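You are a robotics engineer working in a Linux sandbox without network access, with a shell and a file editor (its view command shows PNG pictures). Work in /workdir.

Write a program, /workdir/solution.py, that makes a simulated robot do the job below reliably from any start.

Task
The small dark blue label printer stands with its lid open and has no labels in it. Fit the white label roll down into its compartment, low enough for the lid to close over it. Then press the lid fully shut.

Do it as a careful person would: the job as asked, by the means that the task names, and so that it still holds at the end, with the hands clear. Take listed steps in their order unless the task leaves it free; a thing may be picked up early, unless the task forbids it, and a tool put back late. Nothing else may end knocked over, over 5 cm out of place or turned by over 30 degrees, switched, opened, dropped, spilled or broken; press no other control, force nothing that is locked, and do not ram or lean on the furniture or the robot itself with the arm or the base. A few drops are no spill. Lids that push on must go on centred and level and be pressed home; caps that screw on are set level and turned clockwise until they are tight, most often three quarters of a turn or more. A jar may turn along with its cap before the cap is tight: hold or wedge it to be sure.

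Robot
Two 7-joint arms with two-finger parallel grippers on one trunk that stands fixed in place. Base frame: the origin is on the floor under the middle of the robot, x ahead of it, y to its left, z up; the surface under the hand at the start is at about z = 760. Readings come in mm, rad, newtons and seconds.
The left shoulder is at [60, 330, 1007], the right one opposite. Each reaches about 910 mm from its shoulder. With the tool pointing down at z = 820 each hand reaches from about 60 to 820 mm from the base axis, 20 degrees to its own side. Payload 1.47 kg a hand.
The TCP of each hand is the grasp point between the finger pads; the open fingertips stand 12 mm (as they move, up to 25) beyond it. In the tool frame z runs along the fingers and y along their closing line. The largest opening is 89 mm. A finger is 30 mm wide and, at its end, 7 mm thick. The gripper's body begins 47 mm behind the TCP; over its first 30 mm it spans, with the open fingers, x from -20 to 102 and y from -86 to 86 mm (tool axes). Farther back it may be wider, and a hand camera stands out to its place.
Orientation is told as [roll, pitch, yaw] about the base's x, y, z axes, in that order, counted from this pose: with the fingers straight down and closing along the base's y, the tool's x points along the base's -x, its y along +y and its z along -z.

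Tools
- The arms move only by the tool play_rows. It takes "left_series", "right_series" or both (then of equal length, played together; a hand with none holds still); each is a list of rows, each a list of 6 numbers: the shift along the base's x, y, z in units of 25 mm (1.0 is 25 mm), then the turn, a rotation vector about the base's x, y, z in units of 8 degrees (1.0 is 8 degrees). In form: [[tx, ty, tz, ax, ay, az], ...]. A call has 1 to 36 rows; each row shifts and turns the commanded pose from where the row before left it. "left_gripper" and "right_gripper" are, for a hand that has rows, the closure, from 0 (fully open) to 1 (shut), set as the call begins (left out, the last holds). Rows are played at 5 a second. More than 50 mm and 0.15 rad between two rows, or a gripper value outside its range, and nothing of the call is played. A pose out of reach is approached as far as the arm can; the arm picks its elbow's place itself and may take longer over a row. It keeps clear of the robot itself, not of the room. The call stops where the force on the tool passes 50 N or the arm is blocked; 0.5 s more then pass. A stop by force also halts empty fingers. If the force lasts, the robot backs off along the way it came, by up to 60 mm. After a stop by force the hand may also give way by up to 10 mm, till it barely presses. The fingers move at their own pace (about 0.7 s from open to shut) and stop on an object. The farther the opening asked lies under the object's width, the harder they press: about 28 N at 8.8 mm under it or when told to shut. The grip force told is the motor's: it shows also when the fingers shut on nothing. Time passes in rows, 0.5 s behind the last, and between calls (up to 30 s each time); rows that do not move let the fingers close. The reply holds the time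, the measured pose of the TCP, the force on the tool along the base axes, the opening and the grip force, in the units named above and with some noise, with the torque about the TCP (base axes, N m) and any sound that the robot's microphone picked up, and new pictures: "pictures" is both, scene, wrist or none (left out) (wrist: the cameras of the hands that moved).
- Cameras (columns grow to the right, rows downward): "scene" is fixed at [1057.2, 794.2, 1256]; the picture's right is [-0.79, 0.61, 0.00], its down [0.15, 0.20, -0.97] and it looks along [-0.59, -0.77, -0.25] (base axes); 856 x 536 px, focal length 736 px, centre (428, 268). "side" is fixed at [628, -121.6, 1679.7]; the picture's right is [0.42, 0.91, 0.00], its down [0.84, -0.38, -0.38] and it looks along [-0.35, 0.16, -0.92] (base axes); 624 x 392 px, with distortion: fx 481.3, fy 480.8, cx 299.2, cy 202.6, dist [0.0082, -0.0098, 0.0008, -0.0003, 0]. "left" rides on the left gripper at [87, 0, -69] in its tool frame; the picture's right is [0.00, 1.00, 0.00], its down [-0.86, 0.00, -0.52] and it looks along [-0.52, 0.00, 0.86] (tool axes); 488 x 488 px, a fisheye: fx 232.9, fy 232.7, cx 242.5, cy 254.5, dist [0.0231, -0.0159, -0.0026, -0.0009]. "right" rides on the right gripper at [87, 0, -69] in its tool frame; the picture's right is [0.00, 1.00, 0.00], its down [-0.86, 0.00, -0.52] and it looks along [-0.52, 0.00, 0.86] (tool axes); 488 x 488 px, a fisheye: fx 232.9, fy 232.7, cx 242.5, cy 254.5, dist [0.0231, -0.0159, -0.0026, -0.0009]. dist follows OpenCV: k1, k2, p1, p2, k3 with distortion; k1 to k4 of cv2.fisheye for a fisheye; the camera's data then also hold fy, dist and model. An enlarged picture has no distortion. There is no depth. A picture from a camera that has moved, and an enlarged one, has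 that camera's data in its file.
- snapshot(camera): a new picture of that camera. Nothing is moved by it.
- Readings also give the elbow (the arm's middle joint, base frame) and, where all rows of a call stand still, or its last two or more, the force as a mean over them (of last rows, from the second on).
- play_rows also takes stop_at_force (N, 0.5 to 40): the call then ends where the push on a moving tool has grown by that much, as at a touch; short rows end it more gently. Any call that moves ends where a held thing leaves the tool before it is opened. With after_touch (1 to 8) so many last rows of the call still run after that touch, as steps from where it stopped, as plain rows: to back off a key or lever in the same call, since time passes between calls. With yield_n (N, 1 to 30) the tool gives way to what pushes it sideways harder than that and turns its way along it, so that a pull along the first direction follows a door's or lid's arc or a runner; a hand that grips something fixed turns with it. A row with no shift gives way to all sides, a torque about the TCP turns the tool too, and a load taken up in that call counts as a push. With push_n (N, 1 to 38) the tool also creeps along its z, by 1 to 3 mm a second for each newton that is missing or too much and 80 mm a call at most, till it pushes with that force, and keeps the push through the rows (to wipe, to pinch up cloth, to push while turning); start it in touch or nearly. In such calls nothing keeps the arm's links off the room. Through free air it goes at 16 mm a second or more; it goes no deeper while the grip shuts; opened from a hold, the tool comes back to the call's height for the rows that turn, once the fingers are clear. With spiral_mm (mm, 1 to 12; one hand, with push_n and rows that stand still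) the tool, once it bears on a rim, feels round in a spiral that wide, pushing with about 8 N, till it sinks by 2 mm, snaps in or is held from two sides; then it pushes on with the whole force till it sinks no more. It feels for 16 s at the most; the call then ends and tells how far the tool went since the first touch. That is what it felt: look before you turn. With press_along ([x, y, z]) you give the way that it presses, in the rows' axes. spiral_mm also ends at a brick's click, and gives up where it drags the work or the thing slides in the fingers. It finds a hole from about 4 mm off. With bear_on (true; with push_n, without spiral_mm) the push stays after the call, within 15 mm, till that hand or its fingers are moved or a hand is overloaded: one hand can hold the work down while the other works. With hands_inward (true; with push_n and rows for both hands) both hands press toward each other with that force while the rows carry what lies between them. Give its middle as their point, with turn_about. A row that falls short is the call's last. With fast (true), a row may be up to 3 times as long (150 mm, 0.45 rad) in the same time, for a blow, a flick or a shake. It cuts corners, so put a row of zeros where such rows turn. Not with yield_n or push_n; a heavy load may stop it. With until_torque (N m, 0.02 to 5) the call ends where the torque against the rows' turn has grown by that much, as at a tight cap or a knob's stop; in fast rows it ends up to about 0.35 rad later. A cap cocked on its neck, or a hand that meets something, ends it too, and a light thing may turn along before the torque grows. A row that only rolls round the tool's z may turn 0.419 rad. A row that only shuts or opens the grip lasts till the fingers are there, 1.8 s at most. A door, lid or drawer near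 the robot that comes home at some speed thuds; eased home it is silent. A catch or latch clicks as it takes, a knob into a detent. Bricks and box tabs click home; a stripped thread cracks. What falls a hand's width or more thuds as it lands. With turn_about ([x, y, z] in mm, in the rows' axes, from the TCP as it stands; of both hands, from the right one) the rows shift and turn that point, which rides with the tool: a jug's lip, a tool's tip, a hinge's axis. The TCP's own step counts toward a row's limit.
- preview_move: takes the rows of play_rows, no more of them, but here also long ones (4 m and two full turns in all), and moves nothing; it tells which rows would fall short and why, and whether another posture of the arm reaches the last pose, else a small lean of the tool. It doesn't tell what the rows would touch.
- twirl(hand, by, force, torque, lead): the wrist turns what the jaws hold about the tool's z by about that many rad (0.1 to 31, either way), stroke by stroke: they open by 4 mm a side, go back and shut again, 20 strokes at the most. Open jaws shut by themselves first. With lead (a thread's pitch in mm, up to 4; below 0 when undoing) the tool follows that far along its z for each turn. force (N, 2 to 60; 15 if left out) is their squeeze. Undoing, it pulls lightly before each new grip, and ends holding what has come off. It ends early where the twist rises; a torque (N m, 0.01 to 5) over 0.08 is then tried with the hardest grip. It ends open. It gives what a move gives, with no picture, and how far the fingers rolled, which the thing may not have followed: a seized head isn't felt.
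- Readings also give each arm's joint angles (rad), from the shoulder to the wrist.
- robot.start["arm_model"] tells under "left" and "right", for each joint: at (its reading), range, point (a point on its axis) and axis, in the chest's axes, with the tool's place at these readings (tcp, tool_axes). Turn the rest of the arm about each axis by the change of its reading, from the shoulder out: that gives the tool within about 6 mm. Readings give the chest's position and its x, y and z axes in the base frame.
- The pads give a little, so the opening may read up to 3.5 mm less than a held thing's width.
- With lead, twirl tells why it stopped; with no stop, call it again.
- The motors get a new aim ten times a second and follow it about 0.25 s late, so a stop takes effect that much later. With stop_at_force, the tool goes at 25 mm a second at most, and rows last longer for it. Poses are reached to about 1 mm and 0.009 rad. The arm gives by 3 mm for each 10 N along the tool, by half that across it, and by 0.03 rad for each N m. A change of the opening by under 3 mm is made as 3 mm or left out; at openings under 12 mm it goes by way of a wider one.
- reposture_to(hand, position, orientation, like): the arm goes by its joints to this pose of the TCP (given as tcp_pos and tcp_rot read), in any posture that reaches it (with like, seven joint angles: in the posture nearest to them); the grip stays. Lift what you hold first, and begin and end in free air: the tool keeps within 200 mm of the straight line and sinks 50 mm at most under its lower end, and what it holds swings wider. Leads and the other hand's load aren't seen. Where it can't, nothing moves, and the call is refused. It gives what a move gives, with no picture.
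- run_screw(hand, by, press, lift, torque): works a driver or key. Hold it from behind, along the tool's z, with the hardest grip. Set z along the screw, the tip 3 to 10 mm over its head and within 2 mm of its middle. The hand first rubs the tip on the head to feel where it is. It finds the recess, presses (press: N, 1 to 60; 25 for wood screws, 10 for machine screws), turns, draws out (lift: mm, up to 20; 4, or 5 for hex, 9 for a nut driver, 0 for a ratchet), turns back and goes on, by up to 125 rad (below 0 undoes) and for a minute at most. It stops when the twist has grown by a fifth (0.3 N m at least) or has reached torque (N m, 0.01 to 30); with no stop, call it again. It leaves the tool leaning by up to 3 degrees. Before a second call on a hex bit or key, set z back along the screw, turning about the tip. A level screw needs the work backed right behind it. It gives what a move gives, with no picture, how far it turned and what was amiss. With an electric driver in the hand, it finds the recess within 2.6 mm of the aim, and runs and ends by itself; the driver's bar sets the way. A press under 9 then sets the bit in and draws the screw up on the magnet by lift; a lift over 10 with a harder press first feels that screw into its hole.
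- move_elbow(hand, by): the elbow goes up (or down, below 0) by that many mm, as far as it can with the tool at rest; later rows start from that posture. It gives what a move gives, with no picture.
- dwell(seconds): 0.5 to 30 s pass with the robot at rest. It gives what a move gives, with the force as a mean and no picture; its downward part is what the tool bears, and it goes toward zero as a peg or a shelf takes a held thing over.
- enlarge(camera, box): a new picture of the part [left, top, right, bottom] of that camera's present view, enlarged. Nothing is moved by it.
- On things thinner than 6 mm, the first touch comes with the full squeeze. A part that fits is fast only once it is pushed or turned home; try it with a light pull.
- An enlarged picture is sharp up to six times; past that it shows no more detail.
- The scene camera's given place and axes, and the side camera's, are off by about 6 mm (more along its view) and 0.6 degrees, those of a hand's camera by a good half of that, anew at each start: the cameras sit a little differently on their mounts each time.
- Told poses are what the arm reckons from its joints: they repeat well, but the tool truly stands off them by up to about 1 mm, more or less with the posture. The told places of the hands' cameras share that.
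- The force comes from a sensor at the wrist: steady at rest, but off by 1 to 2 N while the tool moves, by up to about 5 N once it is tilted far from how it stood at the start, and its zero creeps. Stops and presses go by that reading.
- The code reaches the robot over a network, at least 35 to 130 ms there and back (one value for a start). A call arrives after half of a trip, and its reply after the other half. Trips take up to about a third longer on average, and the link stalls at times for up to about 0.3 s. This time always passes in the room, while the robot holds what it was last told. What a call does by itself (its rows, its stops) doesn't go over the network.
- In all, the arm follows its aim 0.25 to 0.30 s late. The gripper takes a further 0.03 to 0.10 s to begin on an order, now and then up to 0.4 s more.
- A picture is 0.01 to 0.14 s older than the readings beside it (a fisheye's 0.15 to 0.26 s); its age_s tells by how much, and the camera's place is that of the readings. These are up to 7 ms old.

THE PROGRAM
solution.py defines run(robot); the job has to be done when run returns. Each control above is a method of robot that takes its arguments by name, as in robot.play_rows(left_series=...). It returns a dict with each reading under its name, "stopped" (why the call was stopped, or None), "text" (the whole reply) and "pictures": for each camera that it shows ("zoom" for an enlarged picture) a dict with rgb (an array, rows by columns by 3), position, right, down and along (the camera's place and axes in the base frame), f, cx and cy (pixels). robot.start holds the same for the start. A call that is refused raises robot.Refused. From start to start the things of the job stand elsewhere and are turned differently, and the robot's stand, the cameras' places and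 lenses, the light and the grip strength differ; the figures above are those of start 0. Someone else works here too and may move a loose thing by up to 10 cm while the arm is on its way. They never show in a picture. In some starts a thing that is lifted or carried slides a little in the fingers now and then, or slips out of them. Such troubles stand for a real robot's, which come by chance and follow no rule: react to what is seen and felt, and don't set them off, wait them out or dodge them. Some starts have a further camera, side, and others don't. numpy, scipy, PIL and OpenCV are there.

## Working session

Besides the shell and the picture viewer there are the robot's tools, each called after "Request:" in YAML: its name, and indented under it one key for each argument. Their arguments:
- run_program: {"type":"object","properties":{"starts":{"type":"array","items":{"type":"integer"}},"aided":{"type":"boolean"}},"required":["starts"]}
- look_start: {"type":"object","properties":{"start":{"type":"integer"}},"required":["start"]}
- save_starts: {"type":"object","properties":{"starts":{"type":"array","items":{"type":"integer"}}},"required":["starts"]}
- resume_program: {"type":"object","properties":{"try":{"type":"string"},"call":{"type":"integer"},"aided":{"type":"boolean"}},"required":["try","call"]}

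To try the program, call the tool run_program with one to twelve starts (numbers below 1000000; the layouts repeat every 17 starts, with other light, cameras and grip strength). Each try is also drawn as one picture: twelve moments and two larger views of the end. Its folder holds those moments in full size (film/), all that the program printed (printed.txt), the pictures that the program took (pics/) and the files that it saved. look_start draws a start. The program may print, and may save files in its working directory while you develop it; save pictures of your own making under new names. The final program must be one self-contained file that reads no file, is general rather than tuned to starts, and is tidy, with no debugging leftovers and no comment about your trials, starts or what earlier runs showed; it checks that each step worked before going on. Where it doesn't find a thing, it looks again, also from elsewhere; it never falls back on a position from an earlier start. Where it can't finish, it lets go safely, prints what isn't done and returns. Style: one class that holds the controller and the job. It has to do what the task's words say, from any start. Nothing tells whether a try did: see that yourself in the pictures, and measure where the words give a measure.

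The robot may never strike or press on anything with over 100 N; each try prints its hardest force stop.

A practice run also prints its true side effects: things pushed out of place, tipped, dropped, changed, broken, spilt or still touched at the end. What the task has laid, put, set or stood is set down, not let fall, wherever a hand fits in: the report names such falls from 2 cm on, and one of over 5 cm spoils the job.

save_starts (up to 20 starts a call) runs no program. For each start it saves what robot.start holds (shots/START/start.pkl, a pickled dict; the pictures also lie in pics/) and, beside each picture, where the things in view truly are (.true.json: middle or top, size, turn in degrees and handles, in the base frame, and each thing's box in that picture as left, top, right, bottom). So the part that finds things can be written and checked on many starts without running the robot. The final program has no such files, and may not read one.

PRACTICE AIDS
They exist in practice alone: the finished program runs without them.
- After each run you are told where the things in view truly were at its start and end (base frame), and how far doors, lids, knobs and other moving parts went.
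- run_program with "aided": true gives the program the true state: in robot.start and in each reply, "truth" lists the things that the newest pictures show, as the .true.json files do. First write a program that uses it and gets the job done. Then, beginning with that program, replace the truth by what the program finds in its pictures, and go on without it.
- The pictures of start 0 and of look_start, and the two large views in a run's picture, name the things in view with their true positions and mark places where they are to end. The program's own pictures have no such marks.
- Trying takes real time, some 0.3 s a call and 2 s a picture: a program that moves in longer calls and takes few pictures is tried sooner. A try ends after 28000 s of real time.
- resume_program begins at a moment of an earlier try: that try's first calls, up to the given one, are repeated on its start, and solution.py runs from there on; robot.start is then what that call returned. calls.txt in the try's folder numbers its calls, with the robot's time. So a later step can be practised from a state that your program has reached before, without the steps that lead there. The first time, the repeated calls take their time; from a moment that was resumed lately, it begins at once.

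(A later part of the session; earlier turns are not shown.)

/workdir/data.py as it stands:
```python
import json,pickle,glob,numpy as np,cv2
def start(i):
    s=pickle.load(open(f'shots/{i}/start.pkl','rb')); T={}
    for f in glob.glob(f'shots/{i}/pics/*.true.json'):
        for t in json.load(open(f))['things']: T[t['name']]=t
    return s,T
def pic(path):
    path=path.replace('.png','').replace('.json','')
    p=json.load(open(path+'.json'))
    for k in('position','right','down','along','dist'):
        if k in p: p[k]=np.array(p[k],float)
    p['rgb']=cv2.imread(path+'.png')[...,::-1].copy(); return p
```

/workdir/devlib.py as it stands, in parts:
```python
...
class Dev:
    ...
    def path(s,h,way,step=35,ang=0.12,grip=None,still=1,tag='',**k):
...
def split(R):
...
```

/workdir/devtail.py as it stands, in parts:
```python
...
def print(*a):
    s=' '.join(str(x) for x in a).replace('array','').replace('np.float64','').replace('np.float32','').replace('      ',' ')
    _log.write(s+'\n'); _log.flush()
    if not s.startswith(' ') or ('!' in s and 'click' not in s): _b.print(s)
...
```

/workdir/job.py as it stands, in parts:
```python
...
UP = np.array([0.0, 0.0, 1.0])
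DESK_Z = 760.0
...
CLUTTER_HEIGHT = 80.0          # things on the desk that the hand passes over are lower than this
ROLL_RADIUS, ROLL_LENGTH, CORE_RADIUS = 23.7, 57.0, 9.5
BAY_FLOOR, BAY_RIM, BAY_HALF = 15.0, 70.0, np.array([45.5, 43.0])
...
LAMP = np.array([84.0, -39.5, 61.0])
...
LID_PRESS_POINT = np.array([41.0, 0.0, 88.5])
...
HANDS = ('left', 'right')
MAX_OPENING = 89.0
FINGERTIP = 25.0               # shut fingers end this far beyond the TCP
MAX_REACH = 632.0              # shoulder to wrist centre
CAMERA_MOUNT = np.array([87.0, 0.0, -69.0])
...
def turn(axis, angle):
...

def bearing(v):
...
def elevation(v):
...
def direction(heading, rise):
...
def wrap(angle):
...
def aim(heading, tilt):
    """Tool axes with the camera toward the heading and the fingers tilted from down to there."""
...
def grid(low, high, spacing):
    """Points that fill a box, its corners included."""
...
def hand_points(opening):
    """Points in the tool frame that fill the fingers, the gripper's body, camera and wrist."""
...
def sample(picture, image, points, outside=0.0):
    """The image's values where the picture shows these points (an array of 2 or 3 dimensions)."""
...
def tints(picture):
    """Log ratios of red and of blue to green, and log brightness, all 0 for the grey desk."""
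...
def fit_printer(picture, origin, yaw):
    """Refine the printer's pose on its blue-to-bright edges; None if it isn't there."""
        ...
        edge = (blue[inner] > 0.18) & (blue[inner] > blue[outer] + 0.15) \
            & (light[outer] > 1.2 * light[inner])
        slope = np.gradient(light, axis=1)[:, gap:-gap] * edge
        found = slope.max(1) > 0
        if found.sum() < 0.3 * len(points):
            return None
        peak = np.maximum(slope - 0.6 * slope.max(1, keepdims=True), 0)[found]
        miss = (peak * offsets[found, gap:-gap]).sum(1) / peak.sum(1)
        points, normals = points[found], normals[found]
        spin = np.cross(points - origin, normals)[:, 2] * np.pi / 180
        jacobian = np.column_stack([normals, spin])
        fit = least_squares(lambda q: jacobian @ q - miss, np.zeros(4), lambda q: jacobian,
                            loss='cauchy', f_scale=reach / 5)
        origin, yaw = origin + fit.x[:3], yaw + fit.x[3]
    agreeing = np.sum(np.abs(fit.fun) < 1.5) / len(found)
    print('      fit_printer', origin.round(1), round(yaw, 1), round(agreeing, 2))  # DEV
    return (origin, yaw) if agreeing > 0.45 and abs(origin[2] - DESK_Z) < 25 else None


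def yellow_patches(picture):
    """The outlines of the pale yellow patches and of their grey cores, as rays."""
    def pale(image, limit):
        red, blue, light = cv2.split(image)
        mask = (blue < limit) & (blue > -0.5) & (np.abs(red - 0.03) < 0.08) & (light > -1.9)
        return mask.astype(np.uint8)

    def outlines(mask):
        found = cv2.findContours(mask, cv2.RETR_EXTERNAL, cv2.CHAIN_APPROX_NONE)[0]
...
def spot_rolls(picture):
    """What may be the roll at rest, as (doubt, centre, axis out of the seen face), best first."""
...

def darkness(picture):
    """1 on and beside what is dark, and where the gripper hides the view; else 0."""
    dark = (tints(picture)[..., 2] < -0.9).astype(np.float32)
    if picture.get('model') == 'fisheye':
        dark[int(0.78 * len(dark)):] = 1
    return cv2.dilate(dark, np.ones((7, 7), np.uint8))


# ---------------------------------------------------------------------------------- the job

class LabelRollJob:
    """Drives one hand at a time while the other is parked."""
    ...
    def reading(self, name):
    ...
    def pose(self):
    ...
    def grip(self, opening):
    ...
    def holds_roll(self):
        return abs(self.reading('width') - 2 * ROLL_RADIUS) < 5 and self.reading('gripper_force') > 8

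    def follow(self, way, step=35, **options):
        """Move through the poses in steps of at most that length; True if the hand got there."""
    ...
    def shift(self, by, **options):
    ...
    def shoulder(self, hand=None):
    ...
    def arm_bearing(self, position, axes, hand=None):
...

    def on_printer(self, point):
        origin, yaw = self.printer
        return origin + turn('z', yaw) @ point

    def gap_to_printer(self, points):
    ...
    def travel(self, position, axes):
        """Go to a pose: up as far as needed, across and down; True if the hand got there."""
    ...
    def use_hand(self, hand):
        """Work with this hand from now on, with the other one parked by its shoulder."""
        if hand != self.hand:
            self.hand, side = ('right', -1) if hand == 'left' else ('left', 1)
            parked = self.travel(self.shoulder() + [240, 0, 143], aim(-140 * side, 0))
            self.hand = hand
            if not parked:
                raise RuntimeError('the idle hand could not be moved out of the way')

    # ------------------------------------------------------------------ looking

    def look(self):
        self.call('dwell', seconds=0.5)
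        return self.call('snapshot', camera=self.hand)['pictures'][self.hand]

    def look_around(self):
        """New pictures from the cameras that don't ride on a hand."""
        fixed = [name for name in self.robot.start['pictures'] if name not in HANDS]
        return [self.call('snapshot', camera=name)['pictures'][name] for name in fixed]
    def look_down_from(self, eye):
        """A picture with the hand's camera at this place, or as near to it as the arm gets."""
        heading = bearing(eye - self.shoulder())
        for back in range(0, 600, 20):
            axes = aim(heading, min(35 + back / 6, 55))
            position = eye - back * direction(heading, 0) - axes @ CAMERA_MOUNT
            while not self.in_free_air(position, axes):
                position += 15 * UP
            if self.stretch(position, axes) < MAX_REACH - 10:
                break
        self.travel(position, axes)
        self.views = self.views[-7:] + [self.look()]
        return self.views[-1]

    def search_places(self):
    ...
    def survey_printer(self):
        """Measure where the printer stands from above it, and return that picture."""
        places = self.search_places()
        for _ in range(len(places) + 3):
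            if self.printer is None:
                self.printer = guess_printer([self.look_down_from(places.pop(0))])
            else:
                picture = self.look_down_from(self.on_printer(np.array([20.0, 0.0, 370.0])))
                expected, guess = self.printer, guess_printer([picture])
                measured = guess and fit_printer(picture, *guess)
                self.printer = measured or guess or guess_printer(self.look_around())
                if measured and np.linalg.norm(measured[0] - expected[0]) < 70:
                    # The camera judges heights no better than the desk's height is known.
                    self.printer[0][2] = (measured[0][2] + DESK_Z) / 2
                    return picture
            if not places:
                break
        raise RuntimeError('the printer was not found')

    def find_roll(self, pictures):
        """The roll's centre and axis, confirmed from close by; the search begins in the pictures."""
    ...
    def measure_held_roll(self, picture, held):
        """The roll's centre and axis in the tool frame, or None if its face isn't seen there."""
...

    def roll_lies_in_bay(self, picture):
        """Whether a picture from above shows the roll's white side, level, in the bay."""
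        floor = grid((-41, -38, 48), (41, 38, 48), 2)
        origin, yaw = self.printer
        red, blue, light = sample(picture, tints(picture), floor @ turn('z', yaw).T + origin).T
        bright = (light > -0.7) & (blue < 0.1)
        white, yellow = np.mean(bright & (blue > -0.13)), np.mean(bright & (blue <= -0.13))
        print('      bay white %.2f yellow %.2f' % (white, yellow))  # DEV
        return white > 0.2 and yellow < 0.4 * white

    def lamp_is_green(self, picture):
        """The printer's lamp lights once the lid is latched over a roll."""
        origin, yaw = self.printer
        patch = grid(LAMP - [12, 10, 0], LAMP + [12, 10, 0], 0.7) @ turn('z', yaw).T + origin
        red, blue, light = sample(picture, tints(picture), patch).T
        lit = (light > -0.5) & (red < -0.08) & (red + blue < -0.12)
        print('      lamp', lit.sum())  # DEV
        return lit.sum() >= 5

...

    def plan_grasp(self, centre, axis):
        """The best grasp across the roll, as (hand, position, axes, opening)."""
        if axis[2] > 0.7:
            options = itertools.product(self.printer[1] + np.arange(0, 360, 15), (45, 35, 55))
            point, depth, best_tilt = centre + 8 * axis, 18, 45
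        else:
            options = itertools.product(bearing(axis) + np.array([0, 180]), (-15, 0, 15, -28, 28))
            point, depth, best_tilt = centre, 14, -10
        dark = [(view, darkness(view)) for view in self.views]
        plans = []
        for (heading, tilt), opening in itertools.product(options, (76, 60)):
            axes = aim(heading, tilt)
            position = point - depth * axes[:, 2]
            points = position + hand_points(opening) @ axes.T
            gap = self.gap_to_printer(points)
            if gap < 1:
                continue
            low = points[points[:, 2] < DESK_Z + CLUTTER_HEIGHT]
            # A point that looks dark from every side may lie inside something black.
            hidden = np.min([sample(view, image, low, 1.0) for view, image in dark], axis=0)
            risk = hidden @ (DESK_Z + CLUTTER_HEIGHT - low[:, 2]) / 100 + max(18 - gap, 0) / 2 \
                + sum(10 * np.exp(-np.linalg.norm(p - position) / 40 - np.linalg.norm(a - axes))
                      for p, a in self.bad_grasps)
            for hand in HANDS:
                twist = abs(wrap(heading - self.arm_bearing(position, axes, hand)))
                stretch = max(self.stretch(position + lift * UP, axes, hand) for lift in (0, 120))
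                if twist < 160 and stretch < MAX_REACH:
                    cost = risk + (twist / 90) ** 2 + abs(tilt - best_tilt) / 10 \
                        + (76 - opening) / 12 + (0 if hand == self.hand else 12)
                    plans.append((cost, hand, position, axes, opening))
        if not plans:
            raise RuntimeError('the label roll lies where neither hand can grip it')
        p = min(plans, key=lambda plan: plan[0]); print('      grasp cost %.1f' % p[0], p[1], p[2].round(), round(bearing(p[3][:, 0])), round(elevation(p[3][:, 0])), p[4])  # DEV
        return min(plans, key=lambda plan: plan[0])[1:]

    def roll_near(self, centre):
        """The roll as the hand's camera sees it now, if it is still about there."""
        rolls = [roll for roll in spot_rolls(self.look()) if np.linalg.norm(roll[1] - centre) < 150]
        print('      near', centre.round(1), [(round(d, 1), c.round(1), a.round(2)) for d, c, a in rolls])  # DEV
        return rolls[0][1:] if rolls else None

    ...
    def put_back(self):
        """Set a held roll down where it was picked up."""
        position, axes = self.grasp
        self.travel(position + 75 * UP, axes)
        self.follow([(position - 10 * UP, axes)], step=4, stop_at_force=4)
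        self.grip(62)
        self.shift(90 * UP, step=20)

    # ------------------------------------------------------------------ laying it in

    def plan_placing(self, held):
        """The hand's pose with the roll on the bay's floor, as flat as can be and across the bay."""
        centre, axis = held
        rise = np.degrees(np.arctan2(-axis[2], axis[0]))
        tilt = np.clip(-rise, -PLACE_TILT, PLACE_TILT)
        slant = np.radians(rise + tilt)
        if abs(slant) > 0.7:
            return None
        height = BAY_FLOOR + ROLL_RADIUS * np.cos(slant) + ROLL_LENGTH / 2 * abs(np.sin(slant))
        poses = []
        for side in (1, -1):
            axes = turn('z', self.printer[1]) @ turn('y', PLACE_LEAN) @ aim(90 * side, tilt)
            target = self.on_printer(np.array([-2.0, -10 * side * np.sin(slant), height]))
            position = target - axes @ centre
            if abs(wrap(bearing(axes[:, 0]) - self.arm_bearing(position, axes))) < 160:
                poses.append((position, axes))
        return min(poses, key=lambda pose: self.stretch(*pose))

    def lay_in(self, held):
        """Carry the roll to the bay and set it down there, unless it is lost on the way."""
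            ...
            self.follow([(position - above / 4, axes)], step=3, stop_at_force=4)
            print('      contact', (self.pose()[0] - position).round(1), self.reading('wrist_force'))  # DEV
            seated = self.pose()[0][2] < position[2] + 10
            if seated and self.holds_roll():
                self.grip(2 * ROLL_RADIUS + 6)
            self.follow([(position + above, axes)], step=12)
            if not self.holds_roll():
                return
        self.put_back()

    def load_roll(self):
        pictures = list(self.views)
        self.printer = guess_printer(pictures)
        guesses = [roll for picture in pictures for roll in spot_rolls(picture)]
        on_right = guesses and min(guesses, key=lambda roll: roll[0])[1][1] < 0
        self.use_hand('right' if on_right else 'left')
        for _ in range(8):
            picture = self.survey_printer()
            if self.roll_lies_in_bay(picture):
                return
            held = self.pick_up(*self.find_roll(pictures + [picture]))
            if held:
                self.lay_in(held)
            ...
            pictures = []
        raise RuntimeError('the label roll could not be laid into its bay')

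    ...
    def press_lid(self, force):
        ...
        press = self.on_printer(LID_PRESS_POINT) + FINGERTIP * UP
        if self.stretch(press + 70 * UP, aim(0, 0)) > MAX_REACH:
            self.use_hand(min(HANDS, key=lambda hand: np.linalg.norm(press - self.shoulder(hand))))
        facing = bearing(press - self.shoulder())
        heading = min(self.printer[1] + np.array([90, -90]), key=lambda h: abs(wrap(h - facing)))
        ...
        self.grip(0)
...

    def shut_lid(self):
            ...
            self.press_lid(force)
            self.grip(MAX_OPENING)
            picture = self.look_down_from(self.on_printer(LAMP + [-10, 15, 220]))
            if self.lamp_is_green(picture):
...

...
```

Request:
run_program:
  starts: [13,6,12,9,1,11]
  aided: true

```text
start 13: the program ran to its end; ended at 119 s after 62 calls; force stops 0; side effects: none; picture: runs/012_start13/film.png
truly, at the start (base frame, mm): label roll middle [695.0, 151.0, 788.0], turned 2.0 degrees; label printer roll bay top [513.0, -80.0, 775.0], turned 90.0 degrees; label printer cover middle [427.0, -80.0, 887.0], turned to 105.0 degrees (shut 0.0, open 105.0); card scanner plug middle [395.0, -260.0, 805.0], turned 90.0 degrees; label printer plug middle [395.0, 60.0, 805.0], turned 90.0 degrees; label printer middle [598.0, -80.0, 795.0], turned 90.0 degrees; label printer print key middle [598.0, -65.0, 823.0], slid to -0.0 (shut 0.0, open 2.0); label printer cord middle [431.0, 5.0, 768.0]; copier plug middle [395.0, -430.0, 805.0], turned 90.0 degrees; tablet dock middle [530.0, 300.0, 787.0], turned 90.0 degrees; tablet dock contact pins middle [510.0, 300.0, 774.0], slid to -0.0 (shut 0.0, open 3.0); tablet dock plug middle [395.0, 430.0, 805.0],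 turned 90.0 degrees; card scanner cord middle [637.0, -252.0, 764.0]
truly, at the end (base frame, mm): label roll middle [508.0, -78.0, 799.0], turned -2.0 degrees; label printer cover middle [512.0, -80.0, 842.0], turned to -0.0 degrees (shut 0.0, open 105.0); label printer print key middle [599.0, -65.0, 823.0], slid to -0.0 (shut 0.0, open 2.0); label printer middle [598.0, -80.0, 795.0], turned 90.0 degrees; label printer cord middle [431.0, 5.0, 768.0]; card scanner cord middle [637.0, -252.0, 764.0]; label printer plug middle [395.0, 60.0, 805.0], turned 90.0 degrees; card scanner plug middle [395.0, -260.0, 805.0], turned 90.0 degrees; copier plug middle [395.0, -430.0, 805.0], turned 90.0 degrees; card scanner middle [903.0, -140.0, 796.0], turned 90.0 degrees; card scanner scan key middle [928.0, -138.0, 823.0], slid to -0.0 (shut 0.0, open 2.0); expired licence middle [870.0, 100.0, 760.0], turned 85.0 degrees; tablet dock middle [530.0, 300.0, 787.0], turned 90.0 degrees; tablet dock contact pins middle [510.0, 300.0, 774.0], slid to -0.0 (shut 0.0, open 3.0); copier cord middle [540.0, -472.0, 767.0]; banded bundle of forms middle [150.0, -720.0, 992.0], turned 90.0 degrees
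truly, parts that move: label printer cover turns from 0 (shut) to 105 (open) degrees: 105 at the start, -0 to 105 on the way, -0 at the end; label printer print key slides from 0 (shut) to 2 (open) mm: -0 at the start, -0 to -0 on the way, -0 at the end; tablet dock contact pins slides from 0 (shut) to 3 (open) mm: -0 at the start, -0 to -0 on the way, -0 at the end; card scanner scan key slides from 0 (shut) to 2 (open) mm: -0 at the start, -0 to -0 on the way, -0 at the end
layout 13 [('slip', 0.1)]
found 17.5 [698. 154. 786.] [0. 0. 1.]
drop at [683. 147. 844.]
fell 36.1 [684.0, 163.0, 788.0] tilt 0 yaw 3.0
after lay_in 36.1 [684.0, 163.0, 788.0] tilt 0 yaw 3.0
found 49.6 [686. 169. 786.] [-0.  0.  1.]
after lay_in 81.1 [508.0, -78.0, 799.0] tilt 90 yaw -2.0
Done: the roll lies in its bay and the lid is latched.

start 6: the program ran to its end; ended at 118 s after 62 calls; force stops 0; side effects: none; picture: runs/012_start6/film.png
truly, at the start (base frame, mm): label roll middle [671.0, 194.0, 788.0], turned -138.0 degrees; label printer roll bay top [463.0, -30.0, 775.0], turned 90.0 degrees; label printer cover middle [377.0, -30.0, 887.0], turned to 105.0 degrees (shut 0.0, open 105.0); label printer plug middle [345.0, 110.0, 805.0], turned 90.0 degrees; card scanner plug middle [345.0, -210.0, 805.0], turned 90.0 degrees; label printer cord middle [381.0, 55.0, 768.0]; tablet dock middle [480.0, 350.0, 787.0], turned 90.0 degrees; tablet dock contact pins middle [460.0, 350.0, 774.0], slid to -0.0 (shut 0.0, open 3.0); label printer print key middle [548.0, -15.0, 823.0], slid to -0.0 (shut 0.0, open 2.0); label printer middle [548.0, -30.0, 795.0], turned 90.0 degrees; tablet dock plug middle [345.0, 480.0, 805.0], turned 90.0 degrees; copier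 plug middle [345.0, -380.0, 805.0], turned 90.0 degrees
truly, at the end (base frame, mm): label roll middle [459.0, -30.0, 799.0], turned -1.0 degrees; label printer roll bay top [463.0, -30.0, 775.0], turned 90.0 degrees; label printer cover middle [463.0, -30.0, 842.0], turned to -0.0 degrees (shut 0.0, open 105.0); label printer print key middle [549.0, -15.0, 823.0], slid to -0.0 (shut 0.0, open 2.0); label printer middle [548.0, -30.0, 795.0], turned 90.0 degrees; label printer cord middle [382.0, 55.0, 768.0]; label printer plug middle [345.0, 110.0, 805.0], turned 90.0 degrees; card scanner cord middle [587.0, -202.0, 764.0]; card scanner plug middle [345.0, -210.0, 805.0], turned 90.0 degrees; copier plug middle [345.0, -380.0, 805.0], turned 90.0 degrees; card scanner middle [853.0, -90.0, 796.0], turned 90.0 degrees; card scanner scan key middle [878.0, -88.0, 823.0], slid to -0.0 (shut 0.0, open 2.0); expired licence middle [820.0, 150.0, 760.0], turned 85.0 degrees; tablet dock middle [480.0, 350.0, 787.0], turned 90.0 degrees; tablet dock contact pins middle [460.0, 350.0, 774.0], slid to -0.0 (shut 0.0, open 3.0); copier cord middle [490.0, -422.0, 767.0]
truly, parts that move: label printer cover turns from 0 (shut) to 105 (open) degrees: 105 at the start, -0 to 105 on the way, -0 at the end; tablet dock contact pins slides from 0 (shut) to 3 (open) mm: -0 at the start, -0 to -0 on the way, -0 at the end; label printer print key slides from 0 (shut) to 2 (open) mm: -0 at the start, -0 to -0 on the way, -0 at the end; card scanner scan key slides from 0 (shut) to 2 (open) mm: -0 at the start, -0 to -0 on the way, -0 at the end
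layout 6 [('slip', 0.3)]
found 17.5 [669. 193. 787.] [-0. -0.  1.]
drop at [645. 183. 907.]
  ! 34.6 ['heard: thud']
fell 36.2 [649.0, 177.0, 788.0] tilt 0 yaw -120.0
after lay_in 36.2 [649.0, 177.0, 788.0] tilt 0 yaw -120.0
found 47.6 [647. 177. 787.] [-0.  0.  1.]
after lay_in 80.0 [459.0, -30.0, 799.0] tilt 90 yaw -1.0
Done: the roll lies in its bay and the lid is latched.

start 12: the program ran to its end; ended at 120 s after 63 calls; force stops 0; side effects: none; picture: runs/012_start12/film.png
truly, at the start (base frame, mm): label roll middle [794.0, 155.0, 788.0], turned -10.0 degrees; label printer roll bay top [563.0, -80.0, 775.0], turned 90.0 degrees; label printer cover middle [477.0, -80.0, 887.0], turned to 105.0 degrees (shut 0.0, open 105.0); label printer plug middle [445.0, 60.0, 805.0], turned 90.0 degrees; card scanner plug middle [445.0, -260.0, 805.0], turned 90.0 degrees; label printer cord middle [481.0, 5.0, 768.0]; tablet dock middle [580.0, 300.0, 787.0], turned 90.0 degrees; tablet dock plug middle [445.0, 430.0, 805.0], turned 90.0 degrees; tablet dock cord middle [488.0, 392.0, 767.0]
truly, at the end (base frame, mm): label roll middle [558.0, -77.0, 799.0], turned 179.0 degrees; label printer roll bay top [563.0, -80.0, 775.0], turned 90.0 degrees; label printer cover middle [562.0, -80.0, 842.0], turned to -0.0 degrees (shut 0.0, open 105.0); label printer print key middle [649.0, -65.0, 823.0], slid to -0.0 (shut 0.0, open 2.0); label printer middle [648.0, -80.0, 795.0], turned 90.0 degrees; card scanner cord middle [687.0, -252.0, 764.0]; label printer cord middle [481.0, 5.0, 768.0]; card scanner plug middle [445.0, -260.0, 805.0], turned 90.0 degrees; label printer plug middle [445.0, 60.0, 805.0], turned 90.0 degrees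; card scanner middle [953.0, -140.0, 796.0], turned 90.0 degrees; copier plug middle [445.0, -430.0, 805.0], turned 90.0 degrees; card scanner scan key middle [978.0, -138.0, 823.0], slid to -0.0 (shut 0.0, open 2.0); tablet dock plug middle [445.0, 430.0, 805.0], turned 90.0 degrees; copier cord middle [590.0, -472.0, 767.0]; expired licence middle [920.0, 100.0, 760.0], turned 85.0 degrees; left credenza top drawer middle [823.0, -300.0, 615.0], slid to 0.0 (shut 0.0, open 503.0)
truly, parts that move: label printer cover turns from 0 (shut) to 105 (open) degrees: 105 at the start, -0 to 105 on the way, -0 at the end; label printer print key slides from 0 (shut) to 2 (open) mm: -0 at the start, -0 to -0 on the way, -0 at the end; card scanner scan key slides from 0 (shut) to 2 (open) mm: -0 at the start, -0 to -0 on the way, -0 at the end; left credenza top drawer slides from 0 (shut) to 503 (open) mm: 0 at the start, 0 to 0 on the way, 0 at the end
layout 12 [('slip', 0.5)]
found 17.2 [797. 157. 787.] [-0. -0.  1.]
drop at [710.  82. 906.]
  ! 33.8 ['heard: thud']
fell 35.4 [702.0, 52.0, 788.0] tilt 0 yaw 46.0
after lay_in 35.4 [702.0, 52.0, 788.0] tilt 0 yaw 46.0
found 46.4 [706.  54. 786.] [-0.  0.  1.]
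after lay_in 77.7 [558.0, -77.0, 799.0] tilt 90 yaw 179.0
Done: the roll lies in its bay and the lid is latched.

start 9: the program ran to its end; ended at 120 s after 62 calls; force stops 0; side effects: none; picture: runs/012_start9/film.png
truly, at the start (base frame, mm): label roll middle [649.0, 133.0, 788.0], turned -39.0 degrees; label printer roll bay top [513.0, -30.0, 775.0], turned 90.0 degrees; label printer cover middle [427.0, -30.0, 887.0], turned to 105.0 degrees (shut 0.0, open 105.0); card scanner plug middle [395.0, -210.0, 805.0], turned 90.0 degrees; label printer plug middle [395.0, 110.0, 805.0], turned 90.0 degrees; copier plug middle [395.0, -380.0, 805.0], turned 90.0 degrees; label printer middle [598.0, -30.0, 795.0], turned 90.0 degrees; label printer print key middle [598.0, -15.0, 823.0], slid to -0.0 (shut 0.0, open 2.0); label printer cord middle [431.0, 55.0, 768.0]; tablet dock middle [530.0, 350.0, 787.0], turned 90.0 degrees; tablet dock contact pins middle [510.0, 350.0, 774.0], slid to -0.0 (shut 0.0, open 3.0); card scanner cord middle [637.0, -202.0, 764.0]
truly, at the end (base frame, mm): label roll middle [509.0, -31.0, 799.0], turned -1.0 degrees; label printer cover middle [513.0, -30.0, 842.0], turned to -0.0 degrees (shut 0.0, open 105.0); label printer print key middle [599.0, -15.0, 823.0], slid to -0.0 (shut 0.0, open 2.0); label printer middle [598.0, -30.0, 795.0], turned 90.0 degrees; label printer cord middle [432.0, 55.0, 768.0]; label printer plug middle [395.0, 110.0, 805.0], turned 90.0 degrees; card scanner cord middle [637.0, -202.0, 764.0]; card scanner plug middle [395.0, -210.0, 805.0], turned 90.0 degrees; copier plug middle [395.0, -380.0, 805.0], turned 90.0 degrees; card scanner middle [903.0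, -90.0, 796.0], turned 90.0 degrees; card scanner scan key middle [928.0, -88.0, 823.0], slid to -0.0 (shut 0.0, open 2.0); expired licence middle [870.0, 150.0, 760.0], turned 85.0 degrees; banded bundle of forms middle [150.0, -670.0, 992.0], turned 90.0 degrees; tablet dock middle [530.0, 350.0, 787.0], turned 90.0 degrees; tablet dock contact pins middle [510.0, 350.0, 774.0], slid to -0.0 (shut 0.0, open 3.0); copier cord middle [540.0, -422.0, 767.0]
truly, parts that move: label printer cover turns from 0 (shut) to 105 (open) degrees: 105 at the start, -0 to 105 on the way, -0 at the end; label printer print key slides from 0 (shut) to 2 (open) mm: -0 at the start, -0 to -0 on the way, -0 at the end; tablet dock contact pins slides from 0 (shut) to 3 (open) mm: -0 at the start, -0 to -0 on the way, -0 at the end; card scanner scan key slides from 0 (shut) to 2 (open) mm: -0 at the start, -0 to -0 on the way, -0 at the end
layout 9 [('slip', 0.7)]
found 17.4 [650. 138. 787.] [-0.  0.  1.]
drop at [569.  52. 907.]
fell 38.4 [606.0, 99.0, 784.0] tilt 90 yaw -18.0
after lay_in 38.4 [606.0, 99.0, 784.0] tilt 90 yaw -18.0
found 50.6 [608. 106. 782.] [-0.3 -0.9  0. ]
after lay_in 81.3 [509.0, -31.0, 799.0] tilt 90 yaw -1.0
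Done: the roll lies in its bay and the lid is latched.

start 1: the program ran to its end; ended at 49 s after 30 calls; force stops 0; side effects: none; picture: runs/012_start1/film.png
truly, at the start (base frame, mm): label roll middle [581.0, 173.0, 788.0], turned 93.0 degrees; label printer roll bay top [513.0, -30.0, 775.0], turned 90.0 degrees; label printer cover middle [427.0, -30.0, 887.0], turned to 105.0 degrees (shut 0.0, open 105.0); label printer plug middle [395.0, 110.0, 805.0], turned 90.0 degrees; label printer cord middle [431.0, 55.0, 768.0]; card scanner plug middle [395.0, -210.0, 805.0], turned 90.0 degrees; label printer print key middle [598.0, -15.0, 823.0], slid to -0.0 (shut 0.0, open 2.0); label printer middle [597.0, -30.0, 795.0], turned 90.0 degrees; tablet dock middle [530.0, 350.0, 787.0], turned 90.0 degrees; tablet dock contact pins middle [510.0, 350.0, 774.0], slid to -0.0 (shut 0.0, open 3.0); copier plug middle [395.0, -380.0, 805.0], turned 90.0 degrees
truly, at the end (base frame, mm): label roll middle [520.0, -49.0, 803.0], turned 173.0 degrees; label printer roll bay top [513.0, -30.0, 775.0], turned 90.0 degrees; label printer cover middle [427.0, -30.0, 887.0], turned to 105.0 degrees (shut 0.0, open 105.0); label printer print key middle [598.0, -15.0, 823.0], slid to -0.0 (shut 0.0, open 2.0); label printer middle [597.0, -30.0, 795.0], turned 90.0 degrees; label printer cord middle [431.0, 55.0, 768.0]; label printer plug middle [395.0, 110.0, 805.0], turned 90.0 degrees; card scanner plug middle [395.0, -210.0, 805.0], turned 90.0 degrees; card scanner cord middle [637.0, -202.0, 764.0]; copier plug middle [395.0, -380.0, 805.0], turned 90.0 degrees; banded bundle of forms middle [150.0, -670.0, 992.0], turned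 90.0 degrees; tablet dock middle [530.0, 350.0, 787.0], turned 90.0 degrees; tablet dock contact pins middle [510.0, 350.0, 774.0], slid to -0.0 (shut 0.0, open 3.0); copier cord middle [540.0, -423.0, 767.0]
truly, parts that move: label printer cover turns from 0 (shut) to 105 (open) degrees: 105 at the start, 105 to 105 on the way, 105 at the end; label printer print key slides from 0 (shut) to 2 (open) mm: -0 at the start, -0 to -0 on the way, -0 at the end; tablet dock contact pins slides from 0 (shut) to 3 (open) mm: -0 at the start, -0 to -0 on the way, -0 at the end; card scanner scan key slides from 0 (shut) to 2 (open) mm: -0 at the start, -0 to -0 on the way, -0 at the end
layout 1 [('slip', 0.85)]
found 17.0 [582. 173. 787.] [-0. -0.  1.]
drop at [530.  18. 908.]
fell 37.3 [520.0, -49.0, 803.0] tilt 0 yaw 173.0
after lay_in 37.3 [520.0, -49.0, 803.0] tilt 0 yaw 173.0
found 49.2 [521. -49. 796.] [-0. -0.  1.]
Not done: the roll is not loaded and the lid is not shut (the label roll lies where neither hand can grip it).

start 11: the program ran to its end; ended at 79 s after 38 calls; force stops 0; side effects: none; picture: runs/012_start11/film.png
truly, at the start (base frame, mm): label roll middle [715.0, 85.0, 788.0], turned 143.0 degrees; label printer roll bay top [513.0, -80.0, 775.0], turned 90.0 degrees; label printer cover middle [427.0, -80.0, 887.0], turned to 105.0 degrees (shut 0.0, open 105.0); label printer plug middle [395.0, 60.0, 805.0], turned 90.0 degrees; card scanner plug middle [395.0, -260.0, 805.0], turned 90.0 degrees; label printer cord middle [431.0, 5.0, 768.0]; tablet dock middle [530.0, 300.0, 787.0], turned 90.0 degrees; tablet dock contact pins middle [510.0, 300.0, 774.0], slid to -0.0 (shut 0.0, open 3.0); tablet dock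 plug middle [395.0, 430.0, 805.0], turned 90.0 degrees; label printer print key middle [598.0, -65.0, 823.0], slid to -0.0 (shut 0.0, open 2.0); tablet dock cord middle [438.0, 392.0, 767.0]; label printer middle [598.0, -80.0, 795.0], turned 90.0 degrees
truly, at the end (base frame, mm): label roll middle [506.0, -69.0, 799.0], turned -177.0 degrees; label printer cover middle [512.0, -80.0, 842.0], turned to -0.0 degrees (shut 0.0, open 105.0); label printer print key middle [598.0, -65.0, 823.0], slid to -0.0 (shut 0.0, open 2.0); label printer middle [598.0, -80.0, 795.0], turned 90.0 degrees; label printer cord middle [431.0, 5.0, 768.0]; card scanner cord middle [637.0, -252.0, 764.0]; label printer plug middle [395.0, 60.0, 805.0], turned 90.0 degrees; card scanner plug middle [395.0, -260.0, 805.0], turned 90.0 degrees; copier plug middle [395.0, -430.0, 805.0], turned 90.0 degrees; card scanner middle [903.0, -140.0, 796.0], turned 90.0 degrees; card scanner scan key middle [928.0, -138.0, 823.0], slid to -0.0 (shut 0.0, open 2.0); expired licence middle [870.0, 100.0, 760.0], turned 85.0 degrees; tablet dock middle [530.0, 300.0, 787.0], turned 90.0 degrees; tablet dock contact pins middle [510.0, 300.0, 774.0], slid to -0.0 (shut 0.0, open 3.0); copier cord middle [540.0, -472.0, 767.0]; banded bundle of forms middle [150.0, -720.0, 992.0], turned 90.0 degrees
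truly, parts that move: label printer cover turns from 0 (shut) to 105 (open) degrees: 105 at the start, -0 to 105 on the way, -0 at the end; tablet dock contact pins slides from 0 (shut) to 3 (open) mm: -0 at the start, -0 to -0 on the way, -0 at the end; label printer print key slides from 0 (shut) to 2 (open) mm: -0 at the start, -0 to -0 on the way, -0 at the end; card scanner scan key slides from 0 (shut) to 2 (open) mm: -0 at the start, -0 to -0 on the way, -0 at the end
layout 11 [('slip', 1.0)]
found 17.1 [714.  83. 790.] [-0.  0.  1.]
drop at [519. -69. 896.]
fell 39.2 [506.0, -69.0, 799.0] tilt 90 yaw -177.0
after lay_in 39.2 [506.0, -69.0, 799.0] tilt 90 yaw -177.0
Done: the roll lies in its bay and the lid is latched.
```

```bash
cd /workdir && python3 - <<'E'
s=open('job.py').read()
def rep(a,b,n=1):
    global s
    assert s.count(a)>=1,a
    s=s.replace(a,b)
def cut(a,b,new):
    global s
    i=s.index(a); j=s.index(b,i); s=s[:i]+new+s[j:]
rep('''    def on_printer(self, point):
        origin, yaw = self.printer
        return origin + turn('z', yaw) @ point
''','''    def on_printer(self, points):
        origin, yaw = self.printer
        return origin + np.asarray(points, float) @ turn('z', yaw).T
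''')
rep("self.on_printer(np.array([20.0, 0.0, 370.0]))","self.on_printer([20, 0, 370])")
rep("self.on_printer(np.array([-2.0, -10 * side * np.sin(slant), height]))","self.on_printer([-2, -10 * side * np.sin(slant), height])")
rep("return abs(self.reading('width') - 2 * ROLL_RADIUS) < 5 and","return 2 * ROLL_RADIUS - 5 < self.reading('width') < ROLL_LENGTH + 3 \\\n            and")
rep('''    # ------------------------------------------------------------------ looking
''','''    def use_hand_above(self, point):
        """Change hands if this one can't work above the point with its fingers straight down."""
        if self.stretch(point + 100 * UP, aim(0, 0)) > MAX_REACH:
            self.use_hand(min(HANDS, key=lambda hand: np.linalg.norm(point - self.shoulder(hand))))

    # ------------------------------------------------------------------ looking
''')
rep('''        self.travel(position, axes)
        self.views =''','''        self.travel(position, axes)
        if self.reading('width') < 2 * ROLL_RADIUS - 5:
            self.grip(MAX_OPENING)
        self.views =''')
cut('    def roll_lies_in_bay','    def lamp_is_green','''    def bay_contents(self, picture):
        """The points of the bay's mouth, 2 mm apart, that look white and those that look yellow."""
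        mouth = grid((*(2 - BAY_HALF), BAY_RIM), (*(BAY_HALF - 2), BAY_RIM), 2)
        _, blue, light = sample(picture, tints(picture), self.on_printer(mouth)).T
        bright = (light > -0.7) & (blue < 0.1)
        return mouth[bright & (blue > -0.13)], mouth[bright & (blue <= -0.13)]

    def clutter_at(self, points):
        """1 for the points that look dark from every side, and so may lie inside something."""
        return np.min([sample(view, darkness(view), points, 1.0) for view in self.views], axis=0)

''')
rep('''        origin, yaw = self.printer
        patch = grid(LAMP - [12, 10, 0], LAMP + [12, 10, 0], 0.7) @ turn('z', yaw).T + origin
''','''        patch = self.on_printer(grid(LAMP - [12, 10, 0], LAMP + [12, 10, 0], 0.7))
''')
cut('def darkness','# ---------------------------------------------------------------------------------- the job','''def darkness(picture):
    """1 on and beside what is dark, and where the gripper hides the view; else 0."""
    if 'darkness' not in picture:
        dark = (tints(picture)[..., 2] < -0.9).astype(np.float32)
        if picture.get('model') == 'fisheye':
            dark[int(0.78 * len(dark)):] = 1
        picture['darkness'] = cv2.dilate(dark, np.ones((7, 7), np.uint8))
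    return picture['darkness']


''')
cut('    def plan_grasp','    # ------------------------------------------------------------------ laying it in','''    def plan_grasp(self, centre, axis):
        """The best grasp as (hand, position, axes, opening).

        It goes across the roll. A lying roll that is hemmed in is taken by its ends instead.
        """
        if axis[2] > 0.7:
            point = centre + 8 * UP
            depth = 18
            options = [(self.printer[1] + heading, tilt, 2 * ROLL_RADIUS, abs(tilt - 45) / 10)
                       for heading in range(0, 360, 15) for tilt in (35, 45, 55)]
        else:
            point, depth = centre, 14
            options = [(bearing(axis) + heading, tilt, 2 * ROLL_RADIUS, abs(tilt + 10) / 10)
                       for heading in (0, 180) for tilt in (-28, -15, 0, 15, 28)]
            options += [(bearing(axis) + heading, tilt, ROLL_LENGTH, 9 + abs(tilt) / 10)
                        for heading in (90, 270) for tilt in (-30, 0, 30)]
        plans = []
        for (heading, tilt, span, cost), slack in itertools.product(options, (28, 13)):
            axes = aim(heading, tilt)
            position = point - depth * axes[:, 2]
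            points = position + hand_points(span + slack) @ axes.T
            gap = self.gap_to_printer(points)
            if gap < 2:
                continue
            low = points[points[:, 2] < DESK_Z + CLUTTER_HEIGHT + 20]
            cost += max(18 - gap, 0) / 2 + (28 - slack) / 12
            cost += self.clutter_at(low) @ np.maximum(DESK_Z + CLUTTER_HEIGHT - low[:, 2], 0) / 100
            cost += sum(15 * np.exp(-np.linalg.norm(p - position) / 60) * (a[:, 1] @ axes[:, 1]) ** 8
                        for p, a in self.bad_grasps)
            for hand in HANDS:
                twist = abs(wrap(heading - self.arm_bearing(position, axes, hand)))
                stretch = max(self.stretch(position + lift * UP, axes, hand) for lift in (0, 120))
                if twist < 160 and stretch < MAX_REACH:
                    awkward = (twist / 90) ** 2 + (0 if hand == self.hand else 12)
                    plans.append((cost + awkward, hand, position, axes, span + slack))
        if not plans:
            raise RuntimeError('the label roll lies where neither hand can grip it')
        p = min(plans, key=lambda plan: plan[0]); print('      grasp cost %.1f' % p[0], p[1], p[2].round(), round(bearing(p[3][:, 0])), round(elevation(p[3][:, 0])), p[4])  # DEV
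        return min(plans, key=lambda plan: plan[0])[1:]

    def sees_face(self, centre, axis):
        """Whether an end face of a roll there is turned enough toward the hand's camera."""
        position, axes = self.pose()
        to_camera = position + axes @ CAMERA_MOUNT - centre
        return abs(to_camera @ axis) - ROLL_LENGTH / 2 > 0.25 * np.linalg.norm(to_camera)

    def approach(self, centre, axis):
        """Hover over the roll, after it if it was moved; gives the grasp and the roll, or None."""
        for _ in range(4):
            hand, position, axes, opening = self.plan_grasp(centre, axis)
            self.use_hand(hand)
            self.grip(opening)
            if not self.travel(position + 75 * UP, axes):
                self.bad_grasps.append((position, axes))
                return None
            if not self.sees_face(centre, axis):
                return position, axes, centre, axis
            near = [roll[1:] for roll in spot_rolls(self.look())
                    if np.linalg.norm(roll[1] - centre) < 150]
            print('      near', centre.round(1), [(c.round(1), a.round(2)) for c, a in near])  # DEV
            if not near:
                return None
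            moved, same_way = near[0][0] - centre, abs(near[0][1] @ axis) > 0.99
            centre, axis = near[0]
            if np.linalg.norm(moved) < 10 and same_way:
                return position + moved, axes, centre, axis
        return None

    def pick_up(self, centre, axis):
        """Grip the roll; gives its centre and axis in the tool frame, or None if that failed."""
        found = self.approach(centre, axis)
        if found is None:
            return None
        position, axes, centre, axis = found
        opening, held = self.reading('width'), None
        self.follow([(position + 70 * UP, axes)])
        self.follow([(position, axes)], step=5, stop_at_force=5)
        if self.pose()[0][2] > position[2] + 5:
            self.bad_grasps.append((position, axes))
        else:
            held = (centre - position) @ axes, axis @ axes * np.copysign(1, axis @ axes @ [1, 0, -1])
            if self.sees_face(centre, axis):
                seen = self.measure_held_roll(self.look(), held)
                held = seen if seen and np.linalg.norm(seen[0] - held[0]) < 11 else None
        if held:
            self.grip(0)
            if self.holds_roll():
                self.grasp = position, axes
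                return held[0] * [1, 0, 1], held[1]
            self.grip(opening)
        self.follow([(position + 75 * UP, axes)], step=20)
        return None

    def set_aside(self):
        """Set the held roll down on a free spot beside the printer, as it stood or lay."""
        def unfit(spot):
            around = spot + grid((-70, -70, 10), (70, 70, 10), 14)
            return self.clutter_at(around).mean() + np.linalg.norm(spot - self.shoulder()) / 3000

        spot = min(self.on_printer([(x, y, 0) for x in (50, 100, 150) for y in (-140, 140)]), key=unfit)
        axes = aim(bearing(spot - self.shoulder()), elevation(self.grasp[1][:, 0]))
        position = np.r_[spot[:2], self.grasp[0][2]]
        if self.travel(position + 40 * UP, axes):
            self.follow([(position - 35 * UP, axes)], step=4, stop_at_force=4)
            self.grip(self.reading('width') + 14)
            self.shift(90 * UP, step=20)

    def free_from_bay(self, top, upright):
        """A roll that stands or leans in the bay: draw it to the middle, or lift it out from there."""
        middle = self.on_printer([0, 0, BAY_FLOOR + ROLL_LENGTH])
        self.use_hand_above(middle)
        axes = aim(self.printer[1], 0)
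        centred = upright and abs(top[1]) < 4
        position = self.on_printer(top) + FINGERTIP * UP
        self.grip(60 if centred else 20)
        if not self.travel(position + 45 * UP, axes):
            return
        self.follow([(position - 14 * UP, axes)], step=2, stop_at_force=3)
        print('      bay touch', (self.pose()[0] - position).round(1), centred)  # DEV
        if centred:
            self.grasp = self.pose()
            self.grip(0)
        else:
            self.shift((middle - position) * [1, 1, 0], step=2, push_n=5)
        self.shift(80 * UP, step=15)
        if self.holds_roll():
            self.set_aside()

''')
rep("if abs(slant) > 0.7:","if abs(slant) > 0.7 or abs(axis[1]) > 0.5:")
rep("        self.put_back()\n\n    def load_roll","        self.set_aside()\n\n    def load_roll")
rep("                self.put_back()","                self.set_aside()")
cut("        for _ in range(8):\n            picture = self.survey_printer()","        raise RuntimeError('the label roll could not","""        for _ in range(10):
            picture = self.survey_printer()
            white, yellow = self.bay_contents(picture)
            print('      bay', len(white), len(yellow), yellow.mean(0) if len(yellow) else '')  # DEV
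            if len(white) > 300 and len(yellow) < 0.4 * len(white):
                return
            if len(yellow) > 120:
                self.free_from_bay(yellow.mean(0), upright=len(yellow) > 300)
            else:
                held = self.pick_up(*self.find_roll(pictures + [picture]))
                if held:
                    self.lay_in(held)
            pictures = []
""")
cut("        if self.stretch(press + 70","        facing =","        self.use_hand_above(self.on_printer(LID_PRESS_POINT))\n")
rep("            self.grip(MAX_OPENING)\n            picture = self.look_down_from(self.on_printer(LAMP","            picture = self.look_down_from(self.on_printer(LAMP")
cut("    agreeing = np.sum","def yellow_patches","""    # The long sides alone would also agree with a printer that stands farther along them.
    agrees = np.zeros(len(found))
    agrees[found] = np.abs(fit.fun) < 1.5
    lengthwise = (all_normals @ direction(yaw, 0)) ** 2
    share = min(np.average(agrees, weights=weights) for weights in (lengthwise, 1 - lengthwise))
    print('      fit_printer', origin.round(1), round(yaw, 1), [round(np.average(agrees, weights=w), 2) for w in (lengthwise, 1 - lengthwise)])  # DEV
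    return (origin, yaw) if share > 0.35 and abs(origin[2] - DESK_Z) < 25 else None


""")
rep("""        points, normals = points[found], normals[found]
        spin = np.cross(points - origin, normals)[:, 2] * np.pi / 180
        jacobian = np.column_stack([normals, spin])
""","""        spin = np.radians(np.cross(points - origin, normals)[:, 2])
        jacobian = np.column_stack([normals, spin])[found]
""")
rep("all_normals @","normals @")
open('job.py','w').write(s)
E
cat > tmp/t3.py <<'E'
import sys,glob,re,io,contextlib; sys.path.insert(0,'.')
import numpy as np,job
from data import *
np.set_printoptions(precision=1,suppress=True,linewidth=200)
rng=np.random.default_rng(0); bad=0; n=0
for d in sorted(glob.glob('runs/01[01]_*')):
    L=int(d.split('start')[1])%17; b=np.array(start(L)[1]['label printer roll bay']['top'])-[0,0,15]
    f=sorted(glob.glob(d+'/pics/*left.png'))[5]; p=pic(f)
    print(d[5:],end=''); g=job.fit_printer(p,b+0.,0.)
    for off in [(25,0),(-25,0),(45,0),(-45,0),(80,0),(-80,0),(0,25),(0,-25),(0,-60),(0,60)]+list(rng.uniform(-70,70,(6,2))):
        o=io.StringIO()
        with contextlib.redirect_stdout(o): h=job.fit_printer(p,b+np.r_[off,0],0.)
        n+=1
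        if h and np.linalg.norm(h[0]-g[0])>2: bad+=1; print('   WRONG',off,o.getvalue().strip())
print(bad,n)
E
python3 tmp/t3.py | sed 's/np.float64//g'
```

```text
010_start18      fit_printer [513.7 -23.3 763.1] -0.3 [(0.94), (0.88)]
010_start19      fit_printer [514.1 -78.8 759.1] -0.1 [(0.81), (0.84)]
010_start20      fit_printer [ 559.8 -122.9  761.3] -0.1 [(0.89), (0.87)]
   WRONG (25, 0) fit_printer [ 568.  -124.8  757.1] -0.2 [(0.56), (0.66)]
   WRONG [26.  21.1] fit_printer [ 568.  -124.8  757.1] -0.2 [(0.56), (0.66)]
   WRONG [ 26.4 -15.6] fit_printer [ 568.  -124.8  757.1] -0.2 [(0.56), (0.66)]
010_start21      fit_printer [516.1 -79.  757.6] -0.1 [(0.92), (0.83)]
   WRONG (25, 0) fit_printer [523.9 -81.4 753. ] -0.2 [(0.53), (0.65)]
   WRONG (45, 0) fit_printer [523.9 -81.4 753. ] -0.2 [(0.53), (0.65)]
010_start22      fit_printer [519.  -80.9 759.9] -0.2 [(0.71), (0.73)]
   WRONG (45, 0) fit_printer [527.4 -82.6 756.4] -0.2 [(0.49), (0.61)]
   WRONG [ 40.2 -36.5] fit_printer [527.4 -82.6 756.4] -0.2 [(0.49), (0.61)]
010_start23      fit_printer [459.7 -25.8 767.2] -0.2 [(0.82), (0.82)]
010_start24      fit_printer [458.7 -27.  762.5] -0.5 [(0.77), (0.77)]
   WRONG (25, 0) fit_printer [466.3 -28.7 759. ] -0.6 [(0.55), (0.64)]
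   WRONG [36.1 -0.4] fit_printer [466.3 -28.7 759. ] -0.6 [(0.55), (0.64)]
010_start25      fit_printer [560.1 -24.4 764. ] -0.5 [(0.95), (0.85)]
   WRONG (25, 0) fit_printer [568.7 -26.9 759.1] -0.5 [(0.53), (0.66)]
   WRONG (45, 0) fit_printer [568.7 -26.9 759.1] -0.5 [(0.53), (0.66)]
   WRONG (80, 0) fit_printer [568.7 -26.9 759.1] -0.5 [(0.53), (0.66)]
011_start1034      fit_printer [509.7 -82.3 761.5] -0.8 [(0.77), (0.75)]
011_start2051      fit_printer [517.2 -78.8 757.4] -0.2 [(0.86), (0.87)]
   WRONG [36.1  1.8] fit_printer [525.6 -80.9 753. ] -0.3 [(0.5), (0.71)]
011_start26      fit_printer [510.3 -30.4 755.8] -0.0 [(0.94), (0.85)]
   WRONG (25, 0) fit_printer [518.8 -32.5 751.2] -0.0 [(0.44), (0.62)]
   WRONG (45, 0) fit_printer [518.8 -32.5 751.2] -0.0 [(0.43), (0.62)]
   WRONG [65.2  8.7] fit_printer [518.8 -32.5 751.2] -0.0 [(0.44), (0.62)]
011_start27      fit_printer [461.9 -29.8 761.1] -0.1 [(0.94), (0.85)]
   WRONG [43.4  8.5] fit_printer [469.8 -31.8 756.9] -0.1 [(0.43), (0.65)]
   WRONG [44.5 17.7] fit_printer [469.8 -31.8 756.9] -0.1 [(0.43), (0.65)]
011_start28      fit_printer [508.7 -81.  763. ] -0.8 [(0.83), (0.83)]
   WRONG (25, 0) fit_printer [516.5 -83.3 758.6] -0.8 [(0.54), (0.66)]
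   WRONG (45, 0) fit_printer [516.5 -83.3 758.6] -0.8 [(0.54), (0.66)]
011_start29      fit_printer [566.3 -75.7 767.1] -0.3 [(0.91), (0.82)]
   WRONG (80, 0) fit_printer [574.8 -77.7 762.6] -1.0 [(0.49), (0.63)]
011_start3077      fit_printer [515.5 -70.4 760.8] -0.4 [(0.63), (0.82)]
011_start31      fit_printer [510.8 -76.8 757.6] -0.0 [(0.81), (0.82)]
   WRONG (25, 0) fit_printer [519.  -79.4 751.9] -0.1 [(0.37), (0.6)]
   WRONG (45, 0) fit_printer [519.  -79.4 752. ] -0.1 [(0.37), (0.59)]
011_start32      fit_printer [563.3 -81.1 760.7] -0.5 [(0.8), (0.72)]
   WRONG (25, 0) fit_printer [572.2 -83.  757.1] -0.5 [(0.47), (0.6)]
   WRONG (80, 0) fit_printer [572.2 -83.  757.1] -0.5 [(0.47), (0.6)]
   WRONG [ 24.2 -42.7] fit_printer [572.2 -83.  757.1] -0.5 [(0.47), (0.6)]
011_start33      fit_printer [517.1 -24.  763.4] 0.0 [(0.91), (0.82)]
26 288
```

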